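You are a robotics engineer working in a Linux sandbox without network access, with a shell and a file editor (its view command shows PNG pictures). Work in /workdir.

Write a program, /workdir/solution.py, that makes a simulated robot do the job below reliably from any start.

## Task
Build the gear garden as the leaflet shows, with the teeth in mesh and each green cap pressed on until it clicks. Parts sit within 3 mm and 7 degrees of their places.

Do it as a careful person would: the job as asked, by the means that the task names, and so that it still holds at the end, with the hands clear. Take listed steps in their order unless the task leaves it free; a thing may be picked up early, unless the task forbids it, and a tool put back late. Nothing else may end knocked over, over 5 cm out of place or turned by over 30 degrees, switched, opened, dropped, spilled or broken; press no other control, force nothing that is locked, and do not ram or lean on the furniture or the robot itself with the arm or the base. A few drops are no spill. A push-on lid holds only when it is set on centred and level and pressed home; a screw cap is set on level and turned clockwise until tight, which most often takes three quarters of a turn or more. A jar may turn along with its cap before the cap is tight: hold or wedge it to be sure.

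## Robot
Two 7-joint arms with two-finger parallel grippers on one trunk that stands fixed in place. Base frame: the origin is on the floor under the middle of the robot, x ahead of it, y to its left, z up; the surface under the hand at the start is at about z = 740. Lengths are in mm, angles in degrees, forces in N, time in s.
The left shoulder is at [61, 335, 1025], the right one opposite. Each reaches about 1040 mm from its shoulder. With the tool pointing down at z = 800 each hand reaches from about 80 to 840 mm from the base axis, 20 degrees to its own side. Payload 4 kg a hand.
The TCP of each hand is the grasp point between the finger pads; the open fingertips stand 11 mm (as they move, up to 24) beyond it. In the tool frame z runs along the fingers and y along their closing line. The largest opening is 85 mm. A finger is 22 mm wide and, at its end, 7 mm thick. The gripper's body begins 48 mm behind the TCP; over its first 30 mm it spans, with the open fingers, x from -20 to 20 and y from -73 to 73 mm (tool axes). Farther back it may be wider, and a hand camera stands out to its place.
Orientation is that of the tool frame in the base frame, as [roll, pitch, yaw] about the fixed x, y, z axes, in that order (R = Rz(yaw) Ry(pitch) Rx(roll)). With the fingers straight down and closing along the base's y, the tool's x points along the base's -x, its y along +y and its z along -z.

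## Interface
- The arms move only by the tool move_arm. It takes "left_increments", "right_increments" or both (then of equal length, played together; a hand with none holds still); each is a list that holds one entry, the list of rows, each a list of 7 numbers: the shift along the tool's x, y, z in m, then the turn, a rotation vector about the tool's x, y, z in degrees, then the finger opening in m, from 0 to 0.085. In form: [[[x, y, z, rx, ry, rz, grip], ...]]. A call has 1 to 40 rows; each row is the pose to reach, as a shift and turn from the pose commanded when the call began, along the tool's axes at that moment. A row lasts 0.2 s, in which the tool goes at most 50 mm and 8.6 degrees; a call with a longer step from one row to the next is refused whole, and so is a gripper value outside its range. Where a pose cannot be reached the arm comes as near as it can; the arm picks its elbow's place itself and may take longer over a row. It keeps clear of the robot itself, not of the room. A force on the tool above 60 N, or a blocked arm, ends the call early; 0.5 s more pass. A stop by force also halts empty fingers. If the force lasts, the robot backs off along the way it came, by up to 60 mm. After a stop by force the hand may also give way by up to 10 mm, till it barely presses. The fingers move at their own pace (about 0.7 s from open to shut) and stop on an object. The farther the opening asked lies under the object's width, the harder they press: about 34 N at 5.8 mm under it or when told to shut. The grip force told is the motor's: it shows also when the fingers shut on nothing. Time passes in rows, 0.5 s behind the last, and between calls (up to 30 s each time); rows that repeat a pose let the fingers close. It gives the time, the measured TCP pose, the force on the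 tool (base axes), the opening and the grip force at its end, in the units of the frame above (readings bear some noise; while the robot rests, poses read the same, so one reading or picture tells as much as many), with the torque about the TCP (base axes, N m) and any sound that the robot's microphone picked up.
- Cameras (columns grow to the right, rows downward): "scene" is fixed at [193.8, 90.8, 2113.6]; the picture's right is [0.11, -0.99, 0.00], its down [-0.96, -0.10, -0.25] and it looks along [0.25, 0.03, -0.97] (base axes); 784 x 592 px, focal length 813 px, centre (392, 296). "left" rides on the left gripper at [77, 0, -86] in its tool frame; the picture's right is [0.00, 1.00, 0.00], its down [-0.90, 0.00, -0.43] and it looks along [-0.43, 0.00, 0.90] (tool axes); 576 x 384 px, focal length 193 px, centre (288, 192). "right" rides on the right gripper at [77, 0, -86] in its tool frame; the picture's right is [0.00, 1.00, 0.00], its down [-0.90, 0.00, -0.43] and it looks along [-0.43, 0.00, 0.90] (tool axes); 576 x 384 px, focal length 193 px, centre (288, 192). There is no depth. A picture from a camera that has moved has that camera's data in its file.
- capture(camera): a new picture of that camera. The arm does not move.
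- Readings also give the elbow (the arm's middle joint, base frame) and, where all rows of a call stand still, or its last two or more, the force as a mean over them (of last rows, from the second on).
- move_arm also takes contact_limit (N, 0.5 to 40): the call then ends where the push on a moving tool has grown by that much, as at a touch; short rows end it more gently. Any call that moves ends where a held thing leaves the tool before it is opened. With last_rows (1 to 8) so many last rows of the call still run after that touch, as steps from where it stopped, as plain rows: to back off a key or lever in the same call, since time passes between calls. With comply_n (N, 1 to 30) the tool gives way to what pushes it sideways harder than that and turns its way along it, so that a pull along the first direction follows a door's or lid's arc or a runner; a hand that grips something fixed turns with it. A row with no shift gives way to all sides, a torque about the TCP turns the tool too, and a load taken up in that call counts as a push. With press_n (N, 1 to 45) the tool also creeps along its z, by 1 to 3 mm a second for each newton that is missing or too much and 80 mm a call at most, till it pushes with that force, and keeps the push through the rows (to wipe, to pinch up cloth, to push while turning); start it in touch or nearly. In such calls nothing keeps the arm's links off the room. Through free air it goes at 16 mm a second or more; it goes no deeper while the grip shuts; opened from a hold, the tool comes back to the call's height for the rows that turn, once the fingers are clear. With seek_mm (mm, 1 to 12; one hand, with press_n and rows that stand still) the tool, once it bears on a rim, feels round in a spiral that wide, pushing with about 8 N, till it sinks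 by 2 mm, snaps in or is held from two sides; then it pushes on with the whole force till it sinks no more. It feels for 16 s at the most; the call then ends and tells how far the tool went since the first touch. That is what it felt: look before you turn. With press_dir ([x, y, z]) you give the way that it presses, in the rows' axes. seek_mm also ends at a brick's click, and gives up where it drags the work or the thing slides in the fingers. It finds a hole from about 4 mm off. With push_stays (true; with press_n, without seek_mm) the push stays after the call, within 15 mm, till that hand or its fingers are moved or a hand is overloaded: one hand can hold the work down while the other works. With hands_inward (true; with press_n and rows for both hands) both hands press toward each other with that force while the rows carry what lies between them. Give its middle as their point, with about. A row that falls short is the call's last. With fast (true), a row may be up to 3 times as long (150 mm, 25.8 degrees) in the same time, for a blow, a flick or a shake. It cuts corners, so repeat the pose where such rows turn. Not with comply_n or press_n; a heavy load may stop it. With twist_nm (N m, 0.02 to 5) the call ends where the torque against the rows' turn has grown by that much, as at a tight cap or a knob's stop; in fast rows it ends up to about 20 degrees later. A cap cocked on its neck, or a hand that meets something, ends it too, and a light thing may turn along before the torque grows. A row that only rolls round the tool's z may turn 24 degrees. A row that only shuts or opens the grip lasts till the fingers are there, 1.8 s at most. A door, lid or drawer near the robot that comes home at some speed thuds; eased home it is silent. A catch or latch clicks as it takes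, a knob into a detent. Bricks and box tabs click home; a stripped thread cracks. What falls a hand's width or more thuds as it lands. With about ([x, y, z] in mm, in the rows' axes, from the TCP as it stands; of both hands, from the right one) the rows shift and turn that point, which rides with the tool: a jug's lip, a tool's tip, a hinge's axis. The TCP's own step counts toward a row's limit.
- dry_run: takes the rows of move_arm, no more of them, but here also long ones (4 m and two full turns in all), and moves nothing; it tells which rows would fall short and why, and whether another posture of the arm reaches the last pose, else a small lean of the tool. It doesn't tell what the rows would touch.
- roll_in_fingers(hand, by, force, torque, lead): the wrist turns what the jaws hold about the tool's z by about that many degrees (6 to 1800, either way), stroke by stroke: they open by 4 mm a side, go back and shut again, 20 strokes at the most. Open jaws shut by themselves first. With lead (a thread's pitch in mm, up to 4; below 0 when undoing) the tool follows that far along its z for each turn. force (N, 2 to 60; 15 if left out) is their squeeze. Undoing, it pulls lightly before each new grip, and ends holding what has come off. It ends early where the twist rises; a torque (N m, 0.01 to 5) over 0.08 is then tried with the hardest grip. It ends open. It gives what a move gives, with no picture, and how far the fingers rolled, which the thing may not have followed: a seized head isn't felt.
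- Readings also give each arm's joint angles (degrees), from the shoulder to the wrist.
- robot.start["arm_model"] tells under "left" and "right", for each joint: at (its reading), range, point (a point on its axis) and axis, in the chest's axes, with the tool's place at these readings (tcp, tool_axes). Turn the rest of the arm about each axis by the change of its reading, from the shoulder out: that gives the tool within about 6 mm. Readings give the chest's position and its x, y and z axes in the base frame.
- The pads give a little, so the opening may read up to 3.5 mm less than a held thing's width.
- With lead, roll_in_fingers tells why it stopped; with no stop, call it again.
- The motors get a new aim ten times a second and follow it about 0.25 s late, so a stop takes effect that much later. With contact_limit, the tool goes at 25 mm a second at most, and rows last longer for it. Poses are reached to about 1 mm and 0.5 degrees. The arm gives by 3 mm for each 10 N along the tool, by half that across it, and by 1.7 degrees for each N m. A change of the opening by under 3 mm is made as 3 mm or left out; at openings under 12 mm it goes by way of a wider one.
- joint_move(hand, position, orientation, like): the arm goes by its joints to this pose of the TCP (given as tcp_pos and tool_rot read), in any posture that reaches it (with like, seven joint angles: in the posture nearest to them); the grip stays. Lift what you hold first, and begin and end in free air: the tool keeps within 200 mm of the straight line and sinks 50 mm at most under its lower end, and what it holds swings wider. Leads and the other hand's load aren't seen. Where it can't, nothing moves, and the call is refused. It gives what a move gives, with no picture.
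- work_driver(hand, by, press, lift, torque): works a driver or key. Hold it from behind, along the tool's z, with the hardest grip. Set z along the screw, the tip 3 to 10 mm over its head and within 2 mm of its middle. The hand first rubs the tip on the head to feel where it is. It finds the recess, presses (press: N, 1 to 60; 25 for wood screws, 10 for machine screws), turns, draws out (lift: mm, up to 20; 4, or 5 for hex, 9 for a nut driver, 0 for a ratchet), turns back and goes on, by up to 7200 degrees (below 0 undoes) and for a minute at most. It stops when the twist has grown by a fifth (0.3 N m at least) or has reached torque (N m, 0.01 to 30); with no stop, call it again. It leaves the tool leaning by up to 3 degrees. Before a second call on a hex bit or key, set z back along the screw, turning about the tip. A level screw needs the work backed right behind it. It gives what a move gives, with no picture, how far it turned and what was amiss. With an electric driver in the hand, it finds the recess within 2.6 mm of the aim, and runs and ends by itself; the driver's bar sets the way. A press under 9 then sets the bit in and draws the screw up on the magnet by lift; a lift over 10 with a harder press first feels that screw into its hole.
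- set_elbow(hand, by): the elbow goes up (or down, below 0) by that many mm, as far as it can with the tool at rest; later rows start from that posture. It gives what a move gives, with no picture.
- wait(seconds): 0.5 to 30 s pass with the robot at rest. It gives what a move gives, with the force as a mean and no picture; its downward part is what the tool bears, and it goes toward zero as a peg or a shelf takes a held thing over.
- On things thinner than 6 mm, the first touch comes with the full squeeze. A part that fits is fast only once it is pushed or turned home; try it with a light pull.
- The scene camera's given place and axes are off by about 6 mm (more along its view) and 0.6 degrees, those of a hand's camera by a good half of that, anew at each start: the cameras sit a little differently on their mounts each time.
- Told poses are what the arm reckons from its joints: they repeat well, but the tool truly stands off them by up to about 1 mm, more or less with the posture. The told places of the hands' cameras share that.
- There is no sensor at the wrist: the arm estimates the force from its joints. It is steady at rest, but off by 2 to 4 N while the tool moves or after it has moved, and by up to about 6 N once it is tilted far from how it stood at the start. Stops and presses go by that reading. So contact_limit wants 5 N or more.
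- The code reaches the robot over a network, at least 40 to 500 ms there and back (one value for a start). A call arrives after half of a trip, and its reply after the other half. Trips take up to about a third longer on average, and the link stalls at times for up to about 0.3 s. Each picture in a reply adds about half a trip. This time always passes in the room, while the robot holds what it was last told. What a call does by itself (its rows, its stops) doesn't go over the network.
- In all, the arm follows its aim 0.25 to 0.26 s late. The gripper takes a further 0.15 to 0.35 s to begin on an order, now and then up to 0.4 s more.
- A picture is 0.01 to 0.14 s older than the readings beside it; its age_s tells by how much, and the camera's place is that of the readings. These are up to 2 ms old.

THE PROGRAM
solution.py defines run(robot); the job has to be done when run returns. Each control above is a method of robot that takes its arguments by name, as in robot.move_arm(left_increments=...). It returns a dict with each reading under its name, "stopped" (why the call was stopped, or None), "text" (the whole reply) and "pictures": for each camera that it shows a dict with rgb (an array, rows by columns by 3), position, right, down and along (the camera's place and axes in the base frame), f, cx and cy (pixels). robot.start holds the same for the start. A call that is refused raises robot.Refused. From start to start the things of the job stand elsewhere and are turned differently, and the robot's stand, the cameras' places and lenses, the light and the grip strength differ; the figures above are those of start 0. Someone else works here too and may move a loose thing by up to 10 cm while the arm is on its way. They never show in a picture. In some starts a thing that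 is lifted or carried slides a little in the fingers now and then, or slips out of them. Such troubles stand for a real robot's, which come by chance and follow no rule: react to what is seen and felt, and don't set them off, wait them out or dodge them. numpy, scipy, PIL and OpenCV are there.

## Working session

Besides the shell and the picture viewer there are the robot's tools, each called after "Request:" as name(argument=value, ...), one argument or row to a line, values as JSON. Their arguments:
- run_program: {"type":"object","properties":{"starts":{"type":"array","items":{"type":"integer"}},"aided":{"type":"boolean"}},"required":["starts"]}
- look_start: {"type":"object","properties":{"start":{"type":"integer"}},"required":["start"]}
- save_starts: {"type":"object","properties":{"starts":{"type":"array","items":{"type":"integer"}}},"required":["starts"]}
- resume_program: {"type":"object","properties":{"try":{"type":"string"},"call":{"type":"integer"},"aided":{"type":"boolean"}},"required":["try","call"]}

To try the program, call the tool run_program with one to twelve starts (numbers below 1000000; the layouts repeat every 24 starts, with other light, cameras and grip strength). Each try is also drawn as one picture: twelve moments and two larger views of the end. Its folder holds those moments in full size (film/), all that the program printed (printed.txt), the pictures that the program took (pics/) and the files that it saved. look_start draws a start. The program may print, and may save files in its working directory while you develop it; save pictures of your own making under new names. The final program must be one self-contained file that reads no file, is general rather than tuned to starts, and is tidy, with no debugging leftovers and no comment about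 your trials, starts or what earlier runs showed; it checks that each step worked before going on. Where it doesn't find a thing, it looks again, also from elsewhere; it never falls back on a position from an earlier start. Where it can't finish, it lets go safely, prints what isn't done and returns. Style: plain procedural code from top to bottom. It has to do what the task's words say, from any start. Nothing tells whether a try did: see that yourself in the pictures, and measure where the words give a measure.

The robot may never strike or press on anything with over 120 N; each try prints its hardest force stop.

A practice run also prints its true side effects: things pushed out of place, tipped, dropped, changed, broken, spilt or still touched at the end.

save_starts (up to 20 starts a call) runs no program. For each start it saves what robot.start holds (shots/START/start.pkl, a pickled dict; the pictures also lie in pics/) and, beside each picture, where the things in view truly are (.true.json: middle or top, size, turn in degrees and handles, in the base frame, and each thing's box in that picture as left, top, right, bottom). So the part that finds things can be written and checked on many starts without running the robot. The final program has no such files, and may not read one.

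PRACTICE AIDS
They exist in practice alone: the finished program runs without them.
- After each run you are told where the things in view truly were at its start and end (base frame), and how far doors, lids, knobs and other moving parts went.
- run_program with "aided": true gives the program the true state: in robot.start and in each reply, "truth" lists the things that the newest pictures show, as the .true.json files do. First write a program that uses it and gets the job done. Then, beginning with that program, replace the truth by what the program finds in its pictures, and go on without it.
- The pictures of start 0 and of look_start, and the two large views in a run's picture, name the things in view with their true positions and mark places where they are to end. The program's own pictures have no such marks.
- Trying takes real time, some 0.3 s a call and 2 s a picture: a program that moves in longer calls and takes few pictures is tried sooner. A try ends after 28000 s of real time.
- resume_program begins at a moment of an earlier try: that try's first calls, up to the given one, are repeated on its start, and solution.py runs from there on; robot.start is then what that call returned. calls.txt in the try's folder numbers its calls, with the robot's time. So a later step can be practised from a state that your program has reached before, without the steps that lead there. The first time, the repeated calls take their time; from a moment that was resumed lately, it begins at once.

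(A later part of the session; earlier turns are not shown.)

```bash
cd /workdir && ls && wc -l src/*.py && cat mk.sh && cat src/a_head.py src/b_motion.py
```

```text
dev
mk.sh
pics
runs
shots
solution.py
src
src_hub
start0
  148 src/a_head.py
  177 src/b_motion.py
   78 src/c_camera.py
  107 src/d_board.py
  150 src/e_shapes.py
   72 src/f_fit.py
  244 src/g_find.py
  280 src/h_plan.py
  342 src/i_look.py
  340 src/j_work.py
 1938 total
#!/bin/sh
cd /workdir; cat src/*.py $1 > solution.py; python -m py_compile solution.py && rm -rf __pycache__
"""Builds the gear garden: six axles, six gears in mesh, the daisy and six caps.

Lengths are in mm and angles in degrees. A pose is a pair (position, rotation matrix).
A part's own frame has its origin in the middle of its foot and z along its axis.
"""
from collections import Counter
from functools import cache
from itertools import product

import cv2
import numpy as np
from scipy import ndimage
from scipy.optimize import least_squares
from scipy.spatial.transform import Rotation

HANDS = ("left", "right")
UP = np.array([0.0, 0.0, 1.0])

# The robot.
UPPER_ARM, FOREARM, WRIST_TO_TCP = 420.7, 314.5, 309.0
CAMERA_AT = np.array([77.0, 0.0, -86.0])
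CAMERA_AXES = np.array([[0.0, -0.9027, -0.4303], [1.0, 0.0, 0.0], [0.0, -0.4303, 0.9027]])
TOOL_DOWN = np.diag([-1.0, 1.0, -1.0])
# Three edges of an open finger's pad that the hand camera sees against the background (tool axes).
PAD_EDGES = np.array([[[9.3, 43.8, 10], [9.3, 47.5, 10]], [[8, 42.36, 10], [-6, 42.36, 10]],
                      [[-10.5, 42.63, 5], [-10.5, 42.63, -20]]])
# A finger as three blocks: half width, thickness, and from how far behind its tip to how far.
FINGER_BLOCKS = ((11, 8, 0, 10), (12, 13, 10, 24), (14, 18, 24, 37))
# Corners of the boxes round the gripper's body, its base, the camera and the wrist (tool axes).
HAND_BOXES = (((-20, -73, -78), (20, 73, -48)), ((-38, -38, -130), (38, 38, -78)), ((-50, -30, -130), (70, 30, -90)),
              ((68, -16, -124), (104, 16, -79)), ((-48, -45, -165), (70, 45, -130)), ((-48, -48, -300), (48, 48, -165)))

# The kit. Holes are given from the board's middle; x runs from the grass to the sky.
BOARD_SIZE, GRASS_LENGTH = (160.0, 280.0), 272.0
BOARD_HEIGHT, MAT_HEIGHT, RACK_HEIGHT = 22.0, 9.0, 21.0
HOLES = np.array([[-10.0, 103.05], [28.95, 70.1], [13.1, 26.9], [42.65, -8.3], [21.15, -54.45], [-5.1, -103.75]])
HOLE_RADIUS = 4.0
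LEAFLET_HEIGHT = 260.0
GEAR_ON_HOLE = ("red", "yellow", "blue", "orange", "purple", "pink")
TEETH = dict(red=12, yellow=8, blue=10, orange=8, purple=12, pink=10, daisy=8)
MODULE, GEAR_BODY, HUB_RADIUS, BORE_RADIUS = 5.0, 12.0, 12.0, 6.0
TOOTH_FLANK = np.array([[-6.0, 2.9], [-3.0, 3.45], [0.0, 3.2], [2.0, 2.4], [4.0, 1.3]])
KNOB_AT, KNOB_RADIUS, KNOB_TOP = 20.0, 4.5, 42.0
PETAL_AT, PETAL_RADIUS = 15.2, 7.45
PEG_LENGTH, COLLAR_TOP, SHAFT_TOP = 13.0, 17.0, 42.0
HEIGHT = dict(axle=50.0, cap=17.0, daisy=8.0, red=24.0, yellow=24.0, blue=16.0, orange=24.0, purple=24.0, pink=24.0)
# Radius and height along the outside of the turned parts, from the middle of the foot to the middle of the top.
PROFILE = dict(
    axle=np.array([[0, 0], [3.2, 0], [3.9, 0.8], [3.9, PEG_LENGTH], [10, PEG_LENGTH], [10, COLLAR_TOP],
                   [5.9, COLLAR_TOP], [5.9, 40.5], [4.5, SHAFT_TOP], [3, SHAFT_TOP], [3, 49], [2, 50], [0, 50]]),
    cap=np.array([[0, 0], [10, 0], [10, 13], [9.3, 15], [7.5, 16.2], [0, 17]]))
PAINT = dict(axle=(180, 145, 110), cap=(80, 150, 102), daisy=(232, 236, 240), red=(190, 72, 70), yellow=(218, 183, 65),
             blue=(67, 117, 197), orange=(243, 149, 76), purple=(113, 81, 166), pink=(233, 157, 192), mat=(85, 90, 102))
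BUILDING_ORDER = ("axle",) * 6 + ("blue", "yellow", "red", "orange", "purple", "pink", "daisy") + ("cap",) * 6
SEAT_LEVEL = dict(axle=-PEG_LENGTH, daisy=20.0, cap=30.5, **dict.fromkeys(GEAR_ON_HOLE, 4.0))
# How a part is held: its width there, the opening to ask for, and the stretch of its axis that the pads may cover.
# The gears with a tall hub are brittle and are held just within their width.
HOLD = dict(dict.fromkeys(GEAR_ON_HOLE, (24.0, 22.5, 13.5, 24.0)), blue=(56.0, 53.5, 2.5, 12.0),
            daisy=(40.8, 37.5, 0.0, 8.0), axle=(11.8, 0.0, 19.5, 41.0), cap=(20.0, 0.0, 0.5, 13.5))
MOST_LEAN = dict(dict.fromkeys(TEETH, 45.0), axle=72.0, cap=56.0)
LYING_TILT = dict(axle=100.0, cap=90.0)
SELF_RIGHTING_TILT = 16.0
# The share of a part's outline that the pictures have to show for it to count as seen.
ENOUGH = dict(dict.fromkeys(GEAR_ON_HOLE, 0.35), daisy=0.45, cap=0.45, axle=0.35)
# How far over its seat a part stops at the least when it misses.
LEAST_MISS = dict(dict.fromkeys(GEAR_ON_HOLE, 10.0), axle=PEG_LENGTH, daisy=8.0, cap=6.5)
# What to try after a miss: shifts along and across the finger pads or, on a neighbour's teeth, turns in teeth.
SHIFTS = ((1.5, 0), (-1.5, 0), (0.75, 1.3), (-0.75, -1.3), (0.75, -1.3), (-0.75, 1.3), (3, 0), (-3, 0),
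          (4.5, 0), (-4.5, 0), (2.25, 1.3), (-2.25, -1.3), (2.25, -1.3), (-2.25, 1.3), (0, 2.6), (0, -2.6))
TOOTH_TURNS = (0.22, -0.22, 0.44, -0.44)
TOUCH = 5.5
MOST_TRIES = 12
PRESSING_FORCES = (10.0, 16.0, 22.0, 28.0, 34.0, 40.0, 45.0)
NAMES = dict({name: name + " gear" for name in GEAR_ON_HOLE}, axle="axle", cap="cap", daisy="daisy")

# Camera side, lean and camera height for the pictures that set a hand camera right.
CALIBRATION_POSES = ((0, 10, 190), (65, 0, 165), (125, 0, 165), (60, 25, 175), (0, -15, 150), (-60, 25, 175),
                     (-65, 0, 165), (-125, 0, 165))
TABLE_HEIGHT, TRAVEL_HEIGHT, WORK_AREA_HALF_WIDTH = 740.0, 88.0, 480.0
MAP_CORNER, MAP_SIZE = np.array([100.0, -700.0]), (1000, 1600)

state = {}


class Trouble(Exception):
    """A step went wrong; the hands have to be freed and the scene looked at again."""


# ---------------------------------------------------------------- geometry

def unit(v):
    v = np.asarray(v, float)
    return v / np.maximum(np.linalg.norm(v, axis=-1, keepdims=True), 1e-9)


def turn(vector):
    return Rotation.from_rotvec(np.asarray(vector, float), degrees=True).as_matrix()


def turn_vector(matrix):
    return Rotation.from_matrix(matrix).as_rotvec(degrees=True)


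def wrap(angle, period=360.0):
    return (angle + period / 2) % period - period / 2


def heading(v):
    return float(np.degrees(np.arctan2(v[1], v[0])))


def level(angle):
    return np.array([np.cos(np.radians(angle)), np.sin(np.radians(angle)), 0.0])


def angle_between(a, b):
    return float(np.degrees(np.arccos(np.clip(np.dot(unit(a), unit(b)), -1, 1))))


def swing(a, b):
    """The shortest rotation vector that takes direction a to direction b."""
    axis = np.cross(a, b)
    if np.linalg.norm(axis) < 1e-9:
        axis = np.cross(a, [0.36, 0.48, 0.8])
    return unit(axis) * angle_between(a, b)


def compose(a, b):
    return a[0] + a[1] @ b[0], a[1] @ b[1]


def invert(a):
    return -a[1].T @ a[0], a[1].T


def raised(pose, by):
    return pose[0] + by * UP, pose[1]


def tool_axes(side, lean=0.0):
    """Tool axes with the camera towards that heading; a positive lean lifts the camera."""
    return turn(UP * (side - 180)) @ turn([0, lean, 0]) @ TOOL_DOWN


def camera_side(axes):
    return heading(np.cross(UP, axes[:, 1]))


# ---------------------------------------------------------------- arms

def tip_depth(gap):
    """How far the fingertips stand beyond the TCP at that opening."""
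    return float(np.interp(gap, [0, 12, 24, 40, 55, 70, 85], [24.2, 24.5, 24.2, 22.8, 20.0, 16.2, 11.1]))


def measured(hand):
    reply = state["reply"]
    return (np.array(reply[hand + "_tcp_pos"], float),
            Rotation.from_euler("xyz", reply[hand + "_tool_rot"], degrees=True).as_matrix())


def gap_of(hand):
    return float(state["reply"][hand + "_finger_gap"])


def squeeze_of(hand):
    return float(state["reply"][hand + "_gripper_force"])


def begin(robot):
    state.clear()
    state.update(robot=robot, reply=robot.start, parts=[], lost_at=[], blocks=[], busy="left", heard="",
                 at_work=None, failures=[])
    for hand in HANDS:
        chest = np.array(robot.start["chest position"], float)
        state[hand] = dict(aim=measured(hand), trust=1, grip=85.0, mount=np.zeros(6), shunned=[], load=None,
                           shoulder=chest + robot.start["arm_model"][hand]["point"][1],
                           side=1.0 if hand == "left" else -1.0)


def posture(hand, poses):
    """Reach, wrist bend and wrist twist that the arm needs for one pose or many, with its elbow up."""
    x, y, z = np.moveaxis(poses[1], -1, 0)
    line = poses[0] - WRIST_TO_TCP * z - state[hand]["shoulder"]
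    reach = np.linalg.norm(line, axis=-1)
    along = unit(line)
    span = np.clip(reach, 200.0, UPPER_ARM + FOREARM - 1)[..., None]
    ahead = (UPPER_ARM ** 2 - FOREARM ** 2 + span ** 2) / (2 * span)
    elbow = ahead * along + np.sqrt(UPPER_ARM ** 2 - ahead ** 2) * unit(UP - along[..., 2:] * along)
    forearm = unit(span * along - elbow)
    across, aside, ahead = (np.sum(forearm * axis, -1) for axis in (x, y, z))
    return reach, np.degrees(np.arccos(np.clip(ahead, -1, 1))), np.degrees(np.arctan2(-aside, across))


def strain(hand, poses):
    """Zero for an easy pose, above one for a pose that the arm should not be asked for."""
    reach, bend, twist = posture(hand, poses)
    other = rest_pose(HANDS[hand == "left"])[0]
    apart = np.minimum(*(np.linalg.norm((poses[0] - back * poses[1][..., 2] - other)[..., :2], axis=-1)
                         for back in (0, WRIST_TO_TCP)))
    return np.max([0 * reach, (reach - 690) / 32, (400 - reach) / 90, (bend - 95) / 17, (45 - bend) / 33,
                   (abs(twist) - 110) / 40, (300 - apart) / 80], 0)


def path_between(hand, start, twist, goal, step, turn_step):
    """Poses along a straight line; the tool turns the way round that the wrist allows."""
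    tilts, yaws = [], []
    for pose in (start, goal):
        tilts.append(swing(-UP, pose[1][:, 2]))
        yaws.append(heading((turn(-tilts[-1]) @ pose[1])[:, 0]))
    shoulder = state[hand]["shoulder"]
    sweep = wrap(heading(goal[0] - shoulder) - heading(start[0] - shoulder))
    yaw = wrap(yaws[1] - yaws[0])
    if abs(yaw) > 25:
        expected = twist - posture(hand, goal)[2] + sweep
        yaw = expected + wrap(yaw - expected)
    tilt = tilts[1] - tilts[0]
    count = int(np.ceil(max(1e-3, np.linalg.norm(goal[0] - start[0]) / step,
                            np.hypot(np.linalg.norm(tilt), yaw) / turn_step)))
    poses = [(start[0] + t * (goal[0] - start[0]),
              turn(tilts[0] + t * tilt) @ turn(UP * (yaws[0] + t * yaw - 180)) @ TOOL_DOWN)
             for t in np.arange(1, count + 1) / count]
    return poses, twist + sweep - yaw


def path_through(hand, goals, step, turn_step):
    start = state[hand]["aim"]
    twist = state[hand]["side"] * state["reply"][hand + "_joint angles"][6]
    poses = []
    for goal in goals:
        leg, twist = path_between(hand, start, twist, goal, step, turn_step)
        poses += leg
        start = goal
    return poses


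def rows_for(hand, poses):
    """The poses as rows of move_arm; a turn goes on past half a circle instead of jumping back."""
    origin, axes = state[hand]["aim"]
    rows, before = [], np.zeros(3)
    for position, turned in poses:
        vector = turn_vector(axes.T @ turned)
        before = min(vector, vector - 360 * unit(vector), key=lambda option: np.linalg.norm(option - before))
        rows.append([float(v) for v in (*(axes.T @ (position - origin) / 1000), *before, state[hand]["grip"] / 1000)])
    return [rows]


def send(hand, poses, free, **options):
    """One call of move_arm, keeping track of the pose that the arm is aiming at."""
    arm = state[hand]
    reply = state["robot"].move_arm(**{hand + "_increments": rows_for(hand, poses)}, **options)
    state["reply"] = reply
    state["heard"] += " ".join(line for line in reply["text"].splitlines() if line.startswith("heard"))
    aim, now = poses[-1], measured(hand)
    if reply["stopped"] or "press_n" in options or "comply_n" in options:
        arm["aim"], arm["trust"] = now, 0
    elif free and (arm["trust"] == 0 or np.linalg.norm(now[0] - aim[0]) < 2.5):
        arm["trust"] = min(arm["trust"] + 1, 3)
        share = 1 / arm["trust"]
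        arm["aim"] = aim[0] + share * (now[0] - aim[0]), turn(share * turn_vector(now[1] @ aim[1].T)) @ aim[1]
    else:
        arm["aim"] = aim
    return reply


def move(hand, *goals, grip=None, step=45.0, turn_step=8.0):
    """Moves through free air and checks that the hand has arrived."""
    if grip is not None:
        state[hand]["grip"] = float(np.clip(grip, 0, 85))
    poses = path_through(hand, goals, step, turn_step) + [goals[-1]]
    for first in range(0, len(poses), 40):
        reply = send(hand, poses[first:first + 40], first + 40 >= len(poses))
        if reply["stopped"]:
            raise Trouble("the %s hand was stopped: %s" % (hand, reply["stopped"]))
    for _ in range(2):
        if np.linalg.norm(measured(hand)[0] - goals[-1][0]) < 2:
            return
        state[hand].update(aim=measured(hand), trust=0)
        send(hand, path_through(hand, goals[-1:], step, turn_step) + [goals[-1]], True)
    if np.linalg.norm(measured(hand)[0] - goals[-1][0]) > 3:
        raise Trouble("the %s hand fell short of its goal" % hand)


def can_follow(hand, poses):
    """Asks the robot whether the arm could go through these poses."""
    poses = poses[::-int(np.ceil(len(poses) / 40))][::-1]
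    try:
        reply = state["robot"].dry_run(**{hand + "_increments": rows_for(hand, poses)})
    except state["robot"].Refused:
        return False
    return hand + " hand would fall short" not in reply


def lower(hand, pose, step=2.5, by_way_of=()):
    """Goes to a pose unless the hand touches something first. Gives how far above the pose it ended."""
    poses = path_through(hand, [*by_way_of, pose], step, 4.0) + [pose]
    for first in range(0, len(poses), 40):
        if send(hand, poses[first:first + 40], False, contact_limit=TOUCH)["stopped"]:
            break
    return measured(hand)[0][2] - pose[0][2]


def set_grip(hand, gap):
    state[hand]["grip"] = float(np.clip(gap, 0, 85))
    return send(hand, [state[hand]["aim"]] * 3, False)


def rest_pose(hand):
    return state[hand]["shoulder"] + [400, 155 * state[hand]["side"] + 30, -25], tool_axes(0)


def reset_posture(hand):
    """Takes an empty hand to its resting pose by the joints, so that the elbow ends up on top."""
    position, axes = rest_pose(hand)
    angles = Rotation.from_matrix(axes).as_euler("xyz", degrees=True)
    try:
        state["reply"] = state["robot"].joint_move(
            hand=hand, position=[float(v) for v in position], orientation=[float(v) for v in angles],
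            like=[0.0, 10.0, 0.0, 110.0, 0.0, 60.0, 0.0])
    except state["robot"].Refused:
        return False
    state[hand].update(aim=measured(hand), trust=0)
    return not state["reply"]["stopped"]
```

```bash
cd /workdir && cat src/j_work.py
```

```text
# ---------------------------------------------------------------- handling the parts

def shun(hand, pose):
    state[hand]["shunned"].append(pose)


def next_plan(kind):
    """A plan for one of the loose parts of this kind, or for one in their way; toppled ones go first, while there is room."""
    parts = sorted(loose(kind), key=lambda part: (failures_at(middle_of(part)) // 2, tilt_of(part["pose"]) < 30,
                                                  middle_of(part)[1]))
    options = [(part, manner) for manner in ("plain", "nudging") for part in parts]
    options += [(other, "clearing") for part in parts for other in loose_neighbours(part, 80)]
    return next(filter(None, (plan_for(part, manner) for part, manner in options)), None)


def can_carry_out(plan):
    """Tries the whole plan in thought, and shuns the pose that the arm could not reach."""
    hand, poses, start = plan["hand"], [], state[plan["hand"]]["aim"]
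    for stage in (plan["pick"], plan["place"]):
        above = raised(aloft(hand, stage["pose"]), 15)
        ways = (poses + way + [stage["pose"]] * 2 for way in ways_between(hand, start, above))
        poses, start = next((way for way in ways if can_follow(hand, way)), None), above
        if poses is None:
            shun(hand, stage["pose"])
            return False
    return True


def checked_plan(kind):
    """Plans, looks at the part closely with the hand that is to take it, and plans again till both agree.

    Gives None if the look shows that a part of this kind is on its seat already."""
    count, plan = len(seated(kind)), next_plan(kind)
    for looks in range(6):
        if not plan:
            break
        part, hand, axes = plan["part"], plan["hand"], plan["pick"]["pose"][1]
        state["at_work"] = hand, middle_of(part)
        review(part, look(hand, middle_of(part), axes))
        searched = any(map(missing, BUILDING_ORDER)) and bool(state["lost_at"])
        if searched:
            take_stock()
        if len(seated(kind)) > count:
            return None
        for _ in range(4):
            plan = is_known(part) and plan_for(part, plan["manner"]) or next_plan(kind)
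            if searched or not plan or plan["part"] is not part or plan["hand"] != hand:
                break
            if not looks and np.linalg.norm(turn_vector(plan["pick"]["pose"][1] @ axes.T)) > 50:
                break
            if can_carry_out(plan):
                return plan
    for part in loose(kind):
        look_again(part)
    take_stock()
    for hand in HANDS:
        state[hand]["shunned"] = []
    raise Trouble("no way was found to fetch the %s" % NAMES[kind])


def is_holding(hand):
    return squeeze_of(hand) > 0.45 and abs(gap_of(hand) - state[hand]["load"]["width"]) < 3.5


def take_hold(hand, kind, width):
    """Shuts the fingers on a part, and again a little further if they hardly feel it."""
    for further in (0.0, 0.0, 0.4, 0.8):
        if not set_grip(hand, HOLD[kind][1] - further)["stopped"] and squeeze_of(hand) > 1.2 or further == 0.8:
            return
        set_grip(hand, width + 4)


def pick_up(plan):
    part, hand, pose = plan["part"], plan["hand"], plan["pick"]["pose"]
    kind = part["kind"]
    travel(hand, pose, grip=plan["pick"]["opening"])
    if lower(hand, raised(pose, 22), 5.0) < 3:
        heights = height_map(without=[part])
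        seen, support = fit_pose(kind, part["pose"], [take_view(hand)], heights, (2.5, 1.5), (3, 3, 0.2, 1, 1, 3))
        if support < 0.6 * ENOUGH[kind] or np.linalg.norm(seen[0] - part["pose"][0]) > 2.5:
            raise Trouble("the %s is not where it was" % NAMES[kind])
    if lower(hand, pose) > 1.8:
        shun(hand, pose)
        raise Trouble("the %s hand touched something on its way to the %s" % (hand, NAMES[kind]))
    take_hold(hand, kind, plan["width"])
    grasp = compose(invert(squared_up(kind, part["pose"])), measured(hand))
    off_middle = (middle_of(part) - measured(hand)[0]) @ pose[1][:, 1]
    state[hand]["load"] = dict(part=part, grasp=(grasp[0] + off_middle * grasp[1][:, 1], grasp[1]), width=plan["width"],
                               taken=dict(plan["pick"], pose=measured(hand)))
    if not is_holding(hand):
        state[hand]["load"] = None
        set_grip(hand, plan["pick"]["opening"])
        shun(hand, pose)
        raise Trouble("the %s hand did not get hold of the %s" % (hand, NAMES[kind]))
    if kind == "daisy":
        square = np.array([[1, 1], [1, -1], [-1, -1], [-1, 1]])
        state["blocks"] += [(middle_of(part)[:2] + half * square, part["pose"][0][2] + top) for half, top in ((12, -1), (4, 15))]
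    rise(hand)


def check_load(hand, view, least=0.0):
    """Sees how the part lies in the fingers; tells whether its foot has shifted by more than the least that counts."""
    load, axes = state[hand]["load"], view["tool"][1]
    kind = load["part"]["kind"]
    if not is_holding(hand):
        raise Trouble("the %s hand has lost its load" % hand)
    expected = compose(view["tool"], invert(load["grasp"]))
    middle = centre_of(kind, expected)
    along = unit(middle - view["at"])
    fits = []
    for across, pivot in product(range(-10, 11, 2), (0, -14, 14)):
        slid = pose_about(kind, middle + across * np.cross(axes[:, 1], along), turn(pivot * axes[:, 1]) @ expected[1])
        pose, support = fit_pose(kind, slid, [view], None, (2.0, 1.5, 1.25), (1.5, 0.3, 1.5, 0.5, 3, 4), axes)
        fits.append((pose, support - 0.03 * bool(across) - bool(pivot) * (0.25 if kind == "cap" else 0.15)))
    pose, support = max(fits, key=lambda fit: fit[1])
    shifted = support > 0.8 * ENOUGH[kind] and np.linalg.norm(pose[0] - expected[0]) > least
    if shifted:
        load["grasp"] = compose(invert(pose), view["tool"])
    return shifted


def seat_offset(hand, kind, hole, view):
    """How far the seat lies off its reckoned place, as the arm sees it in its present posture."""
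    board = state[hand]["board"]
    if kind == "axle":
        place = hole_places(board)[hole]
        pixel = find_hole(view, place, -board[1][:, 0], 4)
        return None if pixel is None else on_plane(view, pixel, place[2]) - place
    below = "axle" if kind in GEAR_ON_HOLE else GEAR_ON_HOLE[hole]
    part = next(part for part in seated(below) if part["hole"] == hole)
    pose = compose(board, seat_pose(below, hole))[0], turn(UP * heading(part["pose"][1][:, 0]))
    heights = height_map(without=[part, state[hand]["load"]["part"]])
    seen, support = fit_pose(below, pose, [view], heights, leeway=(2, 2, 0.01, 0.01, 0.01, 4))
    return seen[0] - pose[0] if support > ENOUGH[below] else None


def let_go(hand, opening):
    load = state[hand]["load"]
    load["part"]["pose"] = compose(measured(hand), invert(load["grasp"]))
    state[hand]["load"] = None
    set_grip(hand, opening)
    rise(hand)


def place_for_load(hand, goal, room):
    load = state[hand]["load"]
    place = best_place(hand, load["part"]["kind"], goal, load["grasp"], load["width"], room)
    if not place:
        raise Trouble("there is no way to set the %s down" % NAMES[load["part"]["kind"]])
    return place


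def line_up(hand, goal, room):
    """Looks at the load and at its seat, takes it over the seat and gives the place to which the hand has to come down."""
    kind, place = state[hand]["load"]["part"]["kind"], place_for_load(hand, goal, room)
    hole = goal["holes"] and goal["holes"][place["target"]]
    goal = dict(goal, poses=[goal["poses"][place["target"]]])
    target = compose(state[hand]["board"], goal["poses"][0])[0]
    options = viewpoints(hand, target + UP * LEAST_MISS[kind], place["pose"][1]) if goal["holes"] else []
    view = view_from(hand, min(options, default=[place["pose"]],
                               key=lambda option: angle_between(option[1], UP) + np.linalg.norm(option[0][0] - target) / 8)[0])
    check_load(hand, view)
    offset = seat_offset(hand, kind, hole, view) if options else None
    for _ in range(4):
        place = place_for_load(hand, goal, room)
        pose = place["pose"] if offset is None else (place["pose"][0] + offset, place["pose"][1])
        if not check_load(hand, view_from(hand, pose), 1.0):
            break
    return dict(place, hole=hole, pose=pose)


def work_in(hand, pose):
    """Lowers the load onto its seat, with light touches here and there if it misses; tells whether it went on."""
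    load = state[hand]["load"]
    kind, foot = load["part"]["kind"], compose(pose, invert(load["grasp"]))[0]
    side, shifts, turns = camera_side(pose[1]), list(SHIFTS), list(TOOTH_TURNS)
    short, shift, spin = lower(hand, pose), np.zeros(3), np.eye(3)
    while short > max(3.3, LEAST_MISS[kind] - 5) and is_holding(hand):
        on_teeth = kind in GEAR_ON_HOLE and short < 17
        if not (turns if on_teeth else shifts):
            return False
        if on_teeth:
            spin = turn(UP * turns.pop(0) * 360 / TEETH[kind])
        else:
            shift = turn(UP * side) @ [*shifts.pop(0), 0]
        goal, clear = (foot + shift + spin @ (pose[0] - foot), spin @ pose[1]), max(short, LEAST_MISS[kind]) + 3
        short = lower(hand, goal, 2.0, [raised(state[hand]["aim"], clear - short), raised(goal, clear)])
    return is_holding(hand)


def put_down(hand, goal):
    """Sets the load at the goal and lets go; gives the hole that it went to, if any."""
    kind = state[hand]["load"]["part"]["kind"]
    room = room_without([state[hand]["load"]["part"]])
    for _ in range(2):
        place = line_up(hand, goal, room)
        if work_in(hand, raised(place["pose"], 0.3)) if goal["holes"] else lower(hand, raised(place["pose"], -0.7)) < 8:
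            if state["reply"]["stopped"]:
                send(hand, [raised(state[hand]["aim"], 1.0)] * 2, False)
            let_go(hand, place["opening"])
            return place["hole"]
    raise Trouble("the %s would not go on its place" % NAMES[kind])


def bring(kind):
    """Moves one part of this kind to its seat, or a stage nearer to it, and looks at the outcome."""
    plan = checked_plan(kind)
    if not plan:
        return
    part, hand, count = plan["part"], plan["hand"], len(seated(kind))
    pick_up(plan)
    state["heard"] = ""
    if put_down(hand, plan["goal"]) is None:
        if tilt_of(part["pose"]) < 30:
            part["pose"] = part["pose"][0], turn(swing(part["pose"][1][:, 2], UP)) @ part["pose"][1]
        return
    part["clicked"] = state["heard"].rfind("snap") > state["heard"].rfind("pop")
    views = look(hand, middle_of(part), state[hand]["aim"][1])
    review(part, views)
    if len(seated(kind)) == count:
        raise Trouble("the %s is not on its seat" % NAMES[kind])
    for gear in (gear for name in GEAR_ON_HOLE for gear in seated(name) if kind in GEAR_ON_HOLE and name != kind):
        still_seated(gear, views)


def recover():
    """Frees the busy hand: a load goes back to where it was taken from, a lost one is looked for."""
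    hand = state["busy"]
    load = state[hand]["load"]
    if load and is_holding(hand):
        travel(hand, load["taken"]["pose"])
        lower(hand, load["taken"]["pose"])
        shun(hand, load["taken"]["pose"])
        let_go(hand, load["taken"]["opening"])
    elif load:
        load["part"]["pose"] = compose(measured(hand), invert(load["grasp"]))
        forget(load["part"])
        state[hand]["load"] = None
    park(hand)
    if state["lost_at"]:
        take_stock()
    if load:
        inspect_board()


def press_cap(cap):
    """Presses a cap down with the shut fingertips, harder and harder till it clicks."""
    top, room = UP * (HEIGHT["cap"] + tip_depth(0)), room_without([cap] + seated("axle"))
    goal = dict(poses=[seat_pose("cap", cap["hole"])], turns=spins(np.arange(0, 360, 10)))
    options = [(hand, best_place(hand, "cap", goal, (top, TOOL_DOWN), 0.0, room)) for hand in HANDS]
    hand, place = next((option for option in options if option[1]), (None, None))
    if not place:
        raise Trouble("a cap cannot be reached from above")
    travel(hand, place["pose"], grip=0.0)
    lower(hand, raised(place["pose"], -2), 1.5)
    state["heard"] = ""
    for force in PRESSING_FORCES:
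        send(hand, [state[hand]["aim"]] * 5, False, press_n=force)
        if "snap" in state["heard"]:
            cap["clicked"] = True
            break
    rise(hand)
    if not cap["clicked"]:
        raise Trouble("a cap has not clicked")


# ---------------------------------------------------------------- the job

def attempt(work, *arguments):
    """Does a step; if it goes wrong, gets the hands free and the scene known again."""
    state["at_work"] = None
    try:
        return work(*arguments)
    except (Trouble, state["robot"].Refused) as trouble:
        print("Setback:", trouble)
        state["failures"] += filter(None, [state["at_work"]])
    for _ in range(3):
        try:
            return recover()
        except (Trouble, state["robot"].Refused) as trouble:
            print("Setback:", trouble)
    raise Trouble("the hands could not be freed")


def next_kind():
    """The first kind of part, in the leaflet's order, that is not all in place."""
    return next((kind for kind in BUILDING_ORDER if len(seated(kind)) < BUILDING_ORDER.count(kind)), None)


def build():
    """Places the parts and presses the caps home, then looks it all over and makes good what is amiss."""
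    tries = Counter()
    for _ in range(3):
        while kind := next_kind():
            tries[kind, len(seated(kind))] += 1
            if tries[kind, len(seated(kind))] > MOST_TRIES:
                break
            if tries[kind, len(seated(kind))] == MOST_TRIES // 2:
                attempt(search_for_another, kind)
            attempt(bring, kind)
        for cap in 2 * sorted(seated("cap"), key=lambda cap: -cap["hole"]):
            if not cap["clicked"]:
                attempt(press_cap, cap)
        if next_kind():
            return
        attempt(inspect_board)
        attempt(take_stock)
        if not next_kind() and all(cap["clicked"] for cap in seated("cap")):
            return


def report():
    undone = ["%s (%d not in place)" % (NAMES[kind], BUILDING_ORDER.count(kind) - len(seated(kind)))
              for kind in dict.fromkeys(BUILDING_ORDER) if len(seated(kind)) < BUILDING_ORDER.count(kind)]
    undone += ["cap on hole %d (no click heard)" % (cap["hole"] + 1) for cap in seated("cap") if not cap["clicked"]]
    print("Not done: " + ", ".join(undone) if undone else "The gear garden is built.")


def clear_hands():
    """Sets down whatever is still held, right where the hand is, and takes the hand away."""
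    hand = state["busy"]
    if state[hand]["load"] and is_holding(hand):
        lower(hand, raised(state[hand]["aim"], state["table"] - load_points(hand, state[hand]["aim"])[:, 2].min()))
        let_go(hand, state[hand]["load"]["width"] + 10)
    state[hand]["load"] = None
    park(hand)


def run(robot):
    begin(robot)
    try:
        get_bearings()
        build()
    except (Trouble, robot.Refused, ValueError, cv2.error) as trouble:
        print("Giving up:", trouble)
    try:
        clear_hands()
    except (Trouble, robot.Refused) as trouble:
        print("The hand could not be parked:", trouble)
    report()
```

```bash
cd /workdir && cat src/h_plan.py
```

```text
# ---------------------------------------------------------------- choosing how to move a part

def box_points(low, high, pitch):
    ticks = [np.linspace(a, b, int(np.ceil((b - a) / pitch)) + 1) for a, b in zip(low, high)]
    points = np.stack(np.meshgrid(*ticks), -1).reshape(-1, 3)
    return points[np.any((points == low) | (points == high), 1)]


@cache
def hand_points(closed, opened):
    """Points on the fingers as they sweep between two openings and, wider apart, on the rest of the hand."""
    tip, half = tip_depth(closed), opened / 2
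    finger = np.concatenate([box_points((-width, closed / 2, tip - back), (width, half + thickness, tip - front), 2.5)
                             for width, thickness, front, back in FINGER_BLOCKS])
    links = [((-20, -min(half + thickness, 73), tip - back), (20, min(half + thickness, 73), tip - front))
             for thickness, front, back in ((28, 37, 46), (38, 46, 72))]
    body = np.concatenate([box_points(low, high, 8.0) for low, high in (*links, *HAND_BOXES)])
    return np.concatenate([finger, finger * [1, -1, 1]]), body


def widened(heights, by):
    shape = cv2.MORPH_ELLIPSE if by < 10 else cv2.MORPH_RECT
    return cv2.dilate(heights, cv2.getStructuringElement(shape, (2 * by + 1, 2 * by + 1)))


def room_without(parts):
    """For the fingers and for the rest of the hand: levels to stay above, each with the cost of going under it."""
    heights = height_map(without=parts)
    return ([(widened(heights, by) + over, cost) for by, over, cost in ((1, 0.8, np.inf), (3, 0.8, 2), (5, 2.5, 0.6))],
            [(widened(heights, by) + over, cost) for by, over, cost in ((8, 3, np.inf), (10, 8, 1), (14, 14, 0.6))])


def is_clear(pose):
    """Whether a hand in this pose keeps well off the tall things."""
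    points = pose[0] + hand_points(0.0, 85.0)[1] @ pose[1].T
    return "tall" not in state or bool(np.all(points[:, 2] > state["tall"][map_cells(points)]))


def crowding(pose, closed, opened, room):
    total = 0.0
    for points, levels in zip(hand_points(closed, opened), room):
        points = pose[0] + points @ pose[1].T
        points = points[points[:, 2] < state["table"] + LEAFLET_HEIGHT]
        cells = map_cells(points)
        for heights, cost in levels[::-1]:
            if np.all(points[:, 2] > heights[cells]):
                break
            total += cost
        if total == np.inf:
            break
    return total


def side_grasp(kind, pitch, aside, margin):
    """The tool pose at that angle to a part's axis that has the most of the axis between the pads, and how much that is.

    The fingers' corners stay the margin away from the end that the part stands on."""
    width, _, low, high = HOLD[kind]
    axes, corner = tool_axes(0, pitch), 11 * abs(np.sin(np.radians(pitch))) + margin
    if abs(pitch) < 85 or kind == "axle":
        levels = np.arange(low + corner * (0.8 if kind == "daisy" else 1), high + 12, 0.5)
    else:
        levels = np.arange(HEIGHT[kind] - corner * (abs(pitch) > 95), -5, -0.5)
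    tips = levels[:, None] * UP + [aside, 0, 0]
    on_pad = (np.arange(low + 0.25, high, 0.5)[:, None] * UP - tips[:, None]) @ axes
    grip = np.clip(np.minimum(11 - abs(on_pad[..., 0]), -on_pad[..., 2]) / 3, 0, 1).sum(1) / 2
    return (tips[grip > grip.max() - 0.01].mean(0) - tip_depth(width) * axes[:, 2], axes), grip.max()


@cache
def grasps(kind):
    """Ways to hold a part, the cheapest first: cost, angle to its axis, tool pose in its frame, width between the pads."""
    limit, found = dict(axle=100, cap=180, blue=20).get(kind, 30), []
    for pitch, aside in product(range(-limit, limit + 1, 5), np.arange(-7.5, 7.6, 1.5) if kind in PROFILE else [0.0]):
        if kind == "axle":
            margins = (0, 6, 12) if abs(pitch) > 85 else (0,)
        else:
            margins = (0, 2, 4) if kind in TEETH else (2.5, 0.5) if 30 < abs(pitch) < 85 else (3, 1)
        for rank, margin in enumerate(margins):
            pose, grip = side_grasp(kind, pitch, aside, margin)
            if grip > (5.5 if kind == "axle" else 3.2):
                cost = abs(pitch) / (40 if kind in PROFILE else 15) + 12 / grip + abs(aside) / 12 + 1.2 * rank
                found.append((cost, abs(pitch), pose, HOLD[kind][0]))
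    for side, depth, aside in product((90, -90), (7, 5), (0, 3, -3, 6, -6)) if kind == "cap" else ():
        axes = turn([side, 0, 0]) @ TOOL_DOWN
        middle = UP * HEIGHT[kind] / 2 + axes @ [aside, 0, depth - tip_depth(HEIGHT[kind])]
        found.append((7 + abs(aside) / 6 - depth / 4, 90, (middle, axes), HEIGHT[kind]))
    return sorted(found, key=lambda grasp: grasp[0])


def spins(angles):
    return Rotation.from_euler("z", np.reshape(angles, (-1, 1)), degrees=True).as_matrix()


@cache
def grasp_spins(kind):
    """The turns about its axis from which a part may be taken: across two teeth, beside the knob, or any."""
    if kind in ("blue", "daisy"):
        return spins(90 + (np.arange(TEETH[kind]) + 0.5) * 360 / TEETH[kind])
    return spins(np.add.outer([0, 180], np.arange(-20, 21, 10)) if kind == "red" else np.arange(0, 360, 10))


def squared_up(kind, pose):
    """A turned part's pose with its y axis level; the spin about its own axis means nothing."""
    if kind not in PROFILE:
        return pose
    return pose[0], turn(UP * heading(pose[1][:, 2])) @ turn([0, tilt_of(pose), 0])


def pose_costs(hand, poses, lift):
    """How awkward it is for the arm to come down to each of these poses from that much higher."""
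    effort = np.maximum(strain(hand, poses), strain(hand, raised(poses, lift)))
    lean = np.degrees(np.arccos(np.clip(-poses[1][:, 2, 2], -1, 1)))
    roll = np.degrees(np.arcsin(np.clip(abs(poses[1][:, 2, 1]), 0, 1)))
    change = np.sqrt(np.maximum(3 - np.sum(poses[1] * state[hand]["aim"][1], (1, 2)), 0))
    costs = 2.5 * effort ** 2 + lean / 50 + roll / 5 + abs(posture(hand, poses)[2]) / 400 + change / 6
    for position, axes in state[hand]["shunned"]:
        costs += 4 * ((np.linalg.norm(poses[0] - position, axis=1) < 30) & (np.sum(poses[1] * axes, (1, 2)) > 2.8))
    return np.where((effort < 1) & (lean < 72) & (roll < 17), costs, np.inf)


def best_pose(hand, kind, targets, turns, grasp, width, room, limit=np.inf):
    """The cheapest tool pose that holds a part at one of the targets, turned about its axis in one of the ways.

    Gives its cost, the pose, the opening that clears the part and the target's number; or None."""
    axes = np.concatenate([target[1] @ turns for target in targets])
    poses = compose((np.repeat([target[0] for target in targets], len(turns), 0), axes), grasp)
    bottom = min(min(target[0][2], centre_of(kind, target)[2] - 10) for target in targets)
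    costs = pose_costs(hand, poses, state["table"] + TRAVEL_HEIGHT - bottom)
    best = None
    for i in np.argsort(costs):
        pose = poses[0][i], poses[1][i]
        for play, most_roll, extra in ((5.0, 0.3, 0.0), (3.2, 0.15, 1.0), (1.8, 0.05, 3.0)):
            if costs[i] + extra < limit and abs(pose[1][2, 1]) < most_roll:
                cost = costs[i] + extra + crowding(pose, width, width + 2 * play, room)
                if cost < limit and is_clear(pose):
                    best, limit = dict(cost=cost, pose=pose, opening=width + 2 * play, target=i // len(turns)), cost
    return best


def best_place(hand, kind, goal, grasp, width, room, limit=np.inf):
    """A goal has poses, which are given in the board's frame, and the turns that a part may have in them."""
    targets = [compose(state[hand]["board"], pose) for pose in goal["poses"]]
    return best_pose(hand, kind, targets, goal["turns"], grasp, width, room, limit)


def failures_at(place, hands=HANDS):
    """How often work has gone wrong with a part at this place."""
    return sum(hand in hands and np.linalg.norm(place - where) < 15 for hand, where in state["failures"])


def best_plan(kind, pose, goal, room, picks, limit=np.inf):
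    """The best hand and grasp for taking a part from its pose to the goal, or None. `picks` remembers the grasps tried."""
    pose, best = squared_up(kind, pose), None
    tilt, tilt_after = tilt_of(pose), tilt_of(goal["poses"][0])
    for hand in HANDS:
        extra = 0.4 * (hand != state["busy"]) + min(1.5 * failures_at(centre_of(kind, pose), [hand]), 4)
        for number, (cost, pitch, grasp, width) in enumerate(grasps(kind)):
            cost += extra
            if cost >= limit:
                break
            if abs(pitch - tilt) > MOST_LEAN[kind] or abs(pitch - tilt_after) > MOST_LEAN[kind]:
                continue
            if (hand, number) not in picks:
                picks[hand, number] = best_pose(hand, kind, [pose], grasp_spins(kind), grasp, width, room)
            pick = picks[hand, number]
            if pick and cost + pick["cost"] < limit:
                held = compose(invert(pose), pick["pose"])
                place = best_place(hand, kind, goal, held, width, room, limit - cost - pick["cost"])
                if place:
                    limit = cost + pick["cost"] + place["cost"]
                    best = dict(cost=limit, hand=hand, goal=goal, width=width, grasp=held, pick=pick, place=place)
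    return best


def seated(kind):
    return [part for part in state["parts"] if part["kind"] == kind and part["hole"] is not None]


def loose(kind):
    return [part for part in state["parts"] if part["kind"] == kind and part["hole"] is None]


def meshing_yaw(kind):
    """The turn on the board at which a gear's teeth fall between those of its neighbour; None for the first gear."""
    hole = GEAR_ON_HOLE.index(kind)
    for other in (part for name in GEAR_ON_HOLE for part in seated(name) if abs(part["hole"] - hole) == 1):
        line = heading(HOLES[hole] - HOLES[other["hole"]])
        phase = wrap(heading(state["board"][1].T @ other["pose"][1][:, 0]) - line, 360 / TEETH[other["kind"]])
        return line + 180 + (180 - phase * TEETH[other["kind"]]) / TEETH[kind]
    return None


def seat_pose(kind, hole, yaw=0.0):
    return np.array([*HOLES[hole], SEAT_LEVEL[kind]]), turn(UP * yaw)


def seat_goal(kind):
    """The places on the board that are still open to this kind of part."""
    holes = range(len(HOLES)) if kind in PROFILE else [GEAR_ON_HOLE.index("blue" if kind == "daisy" else kind)]
    holes = [hole for hole in holes if all(part["hole"] != hole for part in seated(kind))]
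    yaw = meshing_yaw(kind) if kind in GEAR_ON_HOLE else None
    return dict(holes=holes, poses=[seat_pose(kind, hole, yaw or 0.0) for hole in holes],
                turns=spins(np.arange(0, 360, 10 if yaw is None else 360 / TEETH[kind])))


def free_spots(part):
    """Level places on the mat or the table with the most room round them."""
    heights = height_map(without=[part])
    table, middle = state["table"], state["board"][0]
    ground = height_map(with_parts=False)
    taken = (heights > ground + 1) | (ground > table + MAT_HEIGHT + 1)
    free = cv2.distanceTransform((~taken).astype(np.uint8), cv2.DIST_L2, 5)
    radius = np.linalg.norm(surface(part["kind"])[:, :2], axis=1).max() + 22
    even = widened(ground, int(radius)) + widened(-ground, int(radius)) < 1
    points = grid_points(middle[:2] - [215, 400], middle[:2] + [150, 400], 0, 5.0).reshape(-1, 3)
    points[:, 2] = ground[map_cells(points)]
    points = points[even[map_cells(points)] & (free[map_cells(points)] > radius)]
    merit = np.minimum(free[map_cells(points)], 95) - np.linalg.norm(points - part["pose"][0], axis=1) / 15
    spots = []
    for point in points[np.argsort(-merit)]:
        if len(spots) < 5 and all(np.linalg.norm(point - spot) > 70 for spot in spots):
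            spots.append(point)
    return spots


def spot_goal(kind, spots, tilt, yaws=(0,)):
    """Ways to set a part down on the free spots, on its foot or on its side."""
    poses = []
    for spot in spots:
        for yaw in yaws:
            axes = turn(UP * yaw) @ turn([0, tilt, 0])
            rest = -np.min((surface(kind) - UP * HEIGHT[kind] / 2) @ axes[2])
            poses.append(compose(invert(state["board"]), pose_about(kind, spot + UP * rest, axes)))
    return dict(holes=None, poses=poses, turns=spins(np.arange(0, 360, 180 if tilt == SELF_RIGHTING_TILT else 10)))


def plan_by_stages(part, room, picks):
    """A plan that sets the part down on a free spot, so that it can be taken better from there."""
    kind, spots = part["kind"], free_spots(part)
    if not spots:
        return None
    toppled_cap = kind == "cap" and tilt_of(part["pose"]) > 30
    standing = spot_goal(kind, spots, SELF_RIGHTING_TILT, range(0, 360, 20)) if toppled_cap else spot_goal(kind, spots, 0)
    plan = best_plan(kind, part["pose"], standing, room, picks)
    if kind not in PROFILE or plan and (tilt_of(part["pose"]) < 30 or toppled_cap and plan["cost"] < 13):
        return plan
    onward, plans = seat_goal(kind) if kind == "axle" else standing, []
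    for spot in spots:
        for yaw in range(0, 360, 30):
            lying = spot_goal(kind, [spot], LYING_TILT[kind], [yaw])
            first = best_plan(kind, part["pose"], lying, room, picks)
            then = first and best_plan(kind, compose(state["board"], lying["poses"][0]), onward, room, {}, 12)
            if then:
                plans.append((first["cost"] + then["cost"], first))
        if plans:
            return min(plans, key=lambda entry: entry[0])[1]
    return plan


def loose_neighbours(part, within):
    """The other loose parts near a part, the nearest first."""
    others = [other for other in state["parts"] if other is not part and other["hole"] is None]
    others = [other for other in others if np.linalg.norm(middle_of(other) - middle_of(part)) < within]
    return sorted(others, key=lambda other: np.linalg.norm(middle_of(other) - middle_of(part)))


def plan_for(part, manner):
    """How to bring a part to its seat or, failing a good way to do that, a stage nearer to it.

    "nudging" lets the fingers push aside the loose axles and caps next to it; "clearing" only takes it out of the way."""
    kind, picks, direct = part["kind"], {}, None
    beside = [other for other in loose_neighbours(part, 50) if manner == "nudging" and other["kind"] in PROFILE]
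    room = room_without([part] + beside)
    if manner != "clearing" and (kind != "cap" or tilt_of(part["pose"]) < 30):
        direct = best_plan(kind, part["pose"], seat_goal(kind), room, picks)
    plan = direct if direct and direct["cost"] < 13 else plan_by_stages(part, room, picks) or direct
    return plan and dict(plan, part=part, manner=manner)
```

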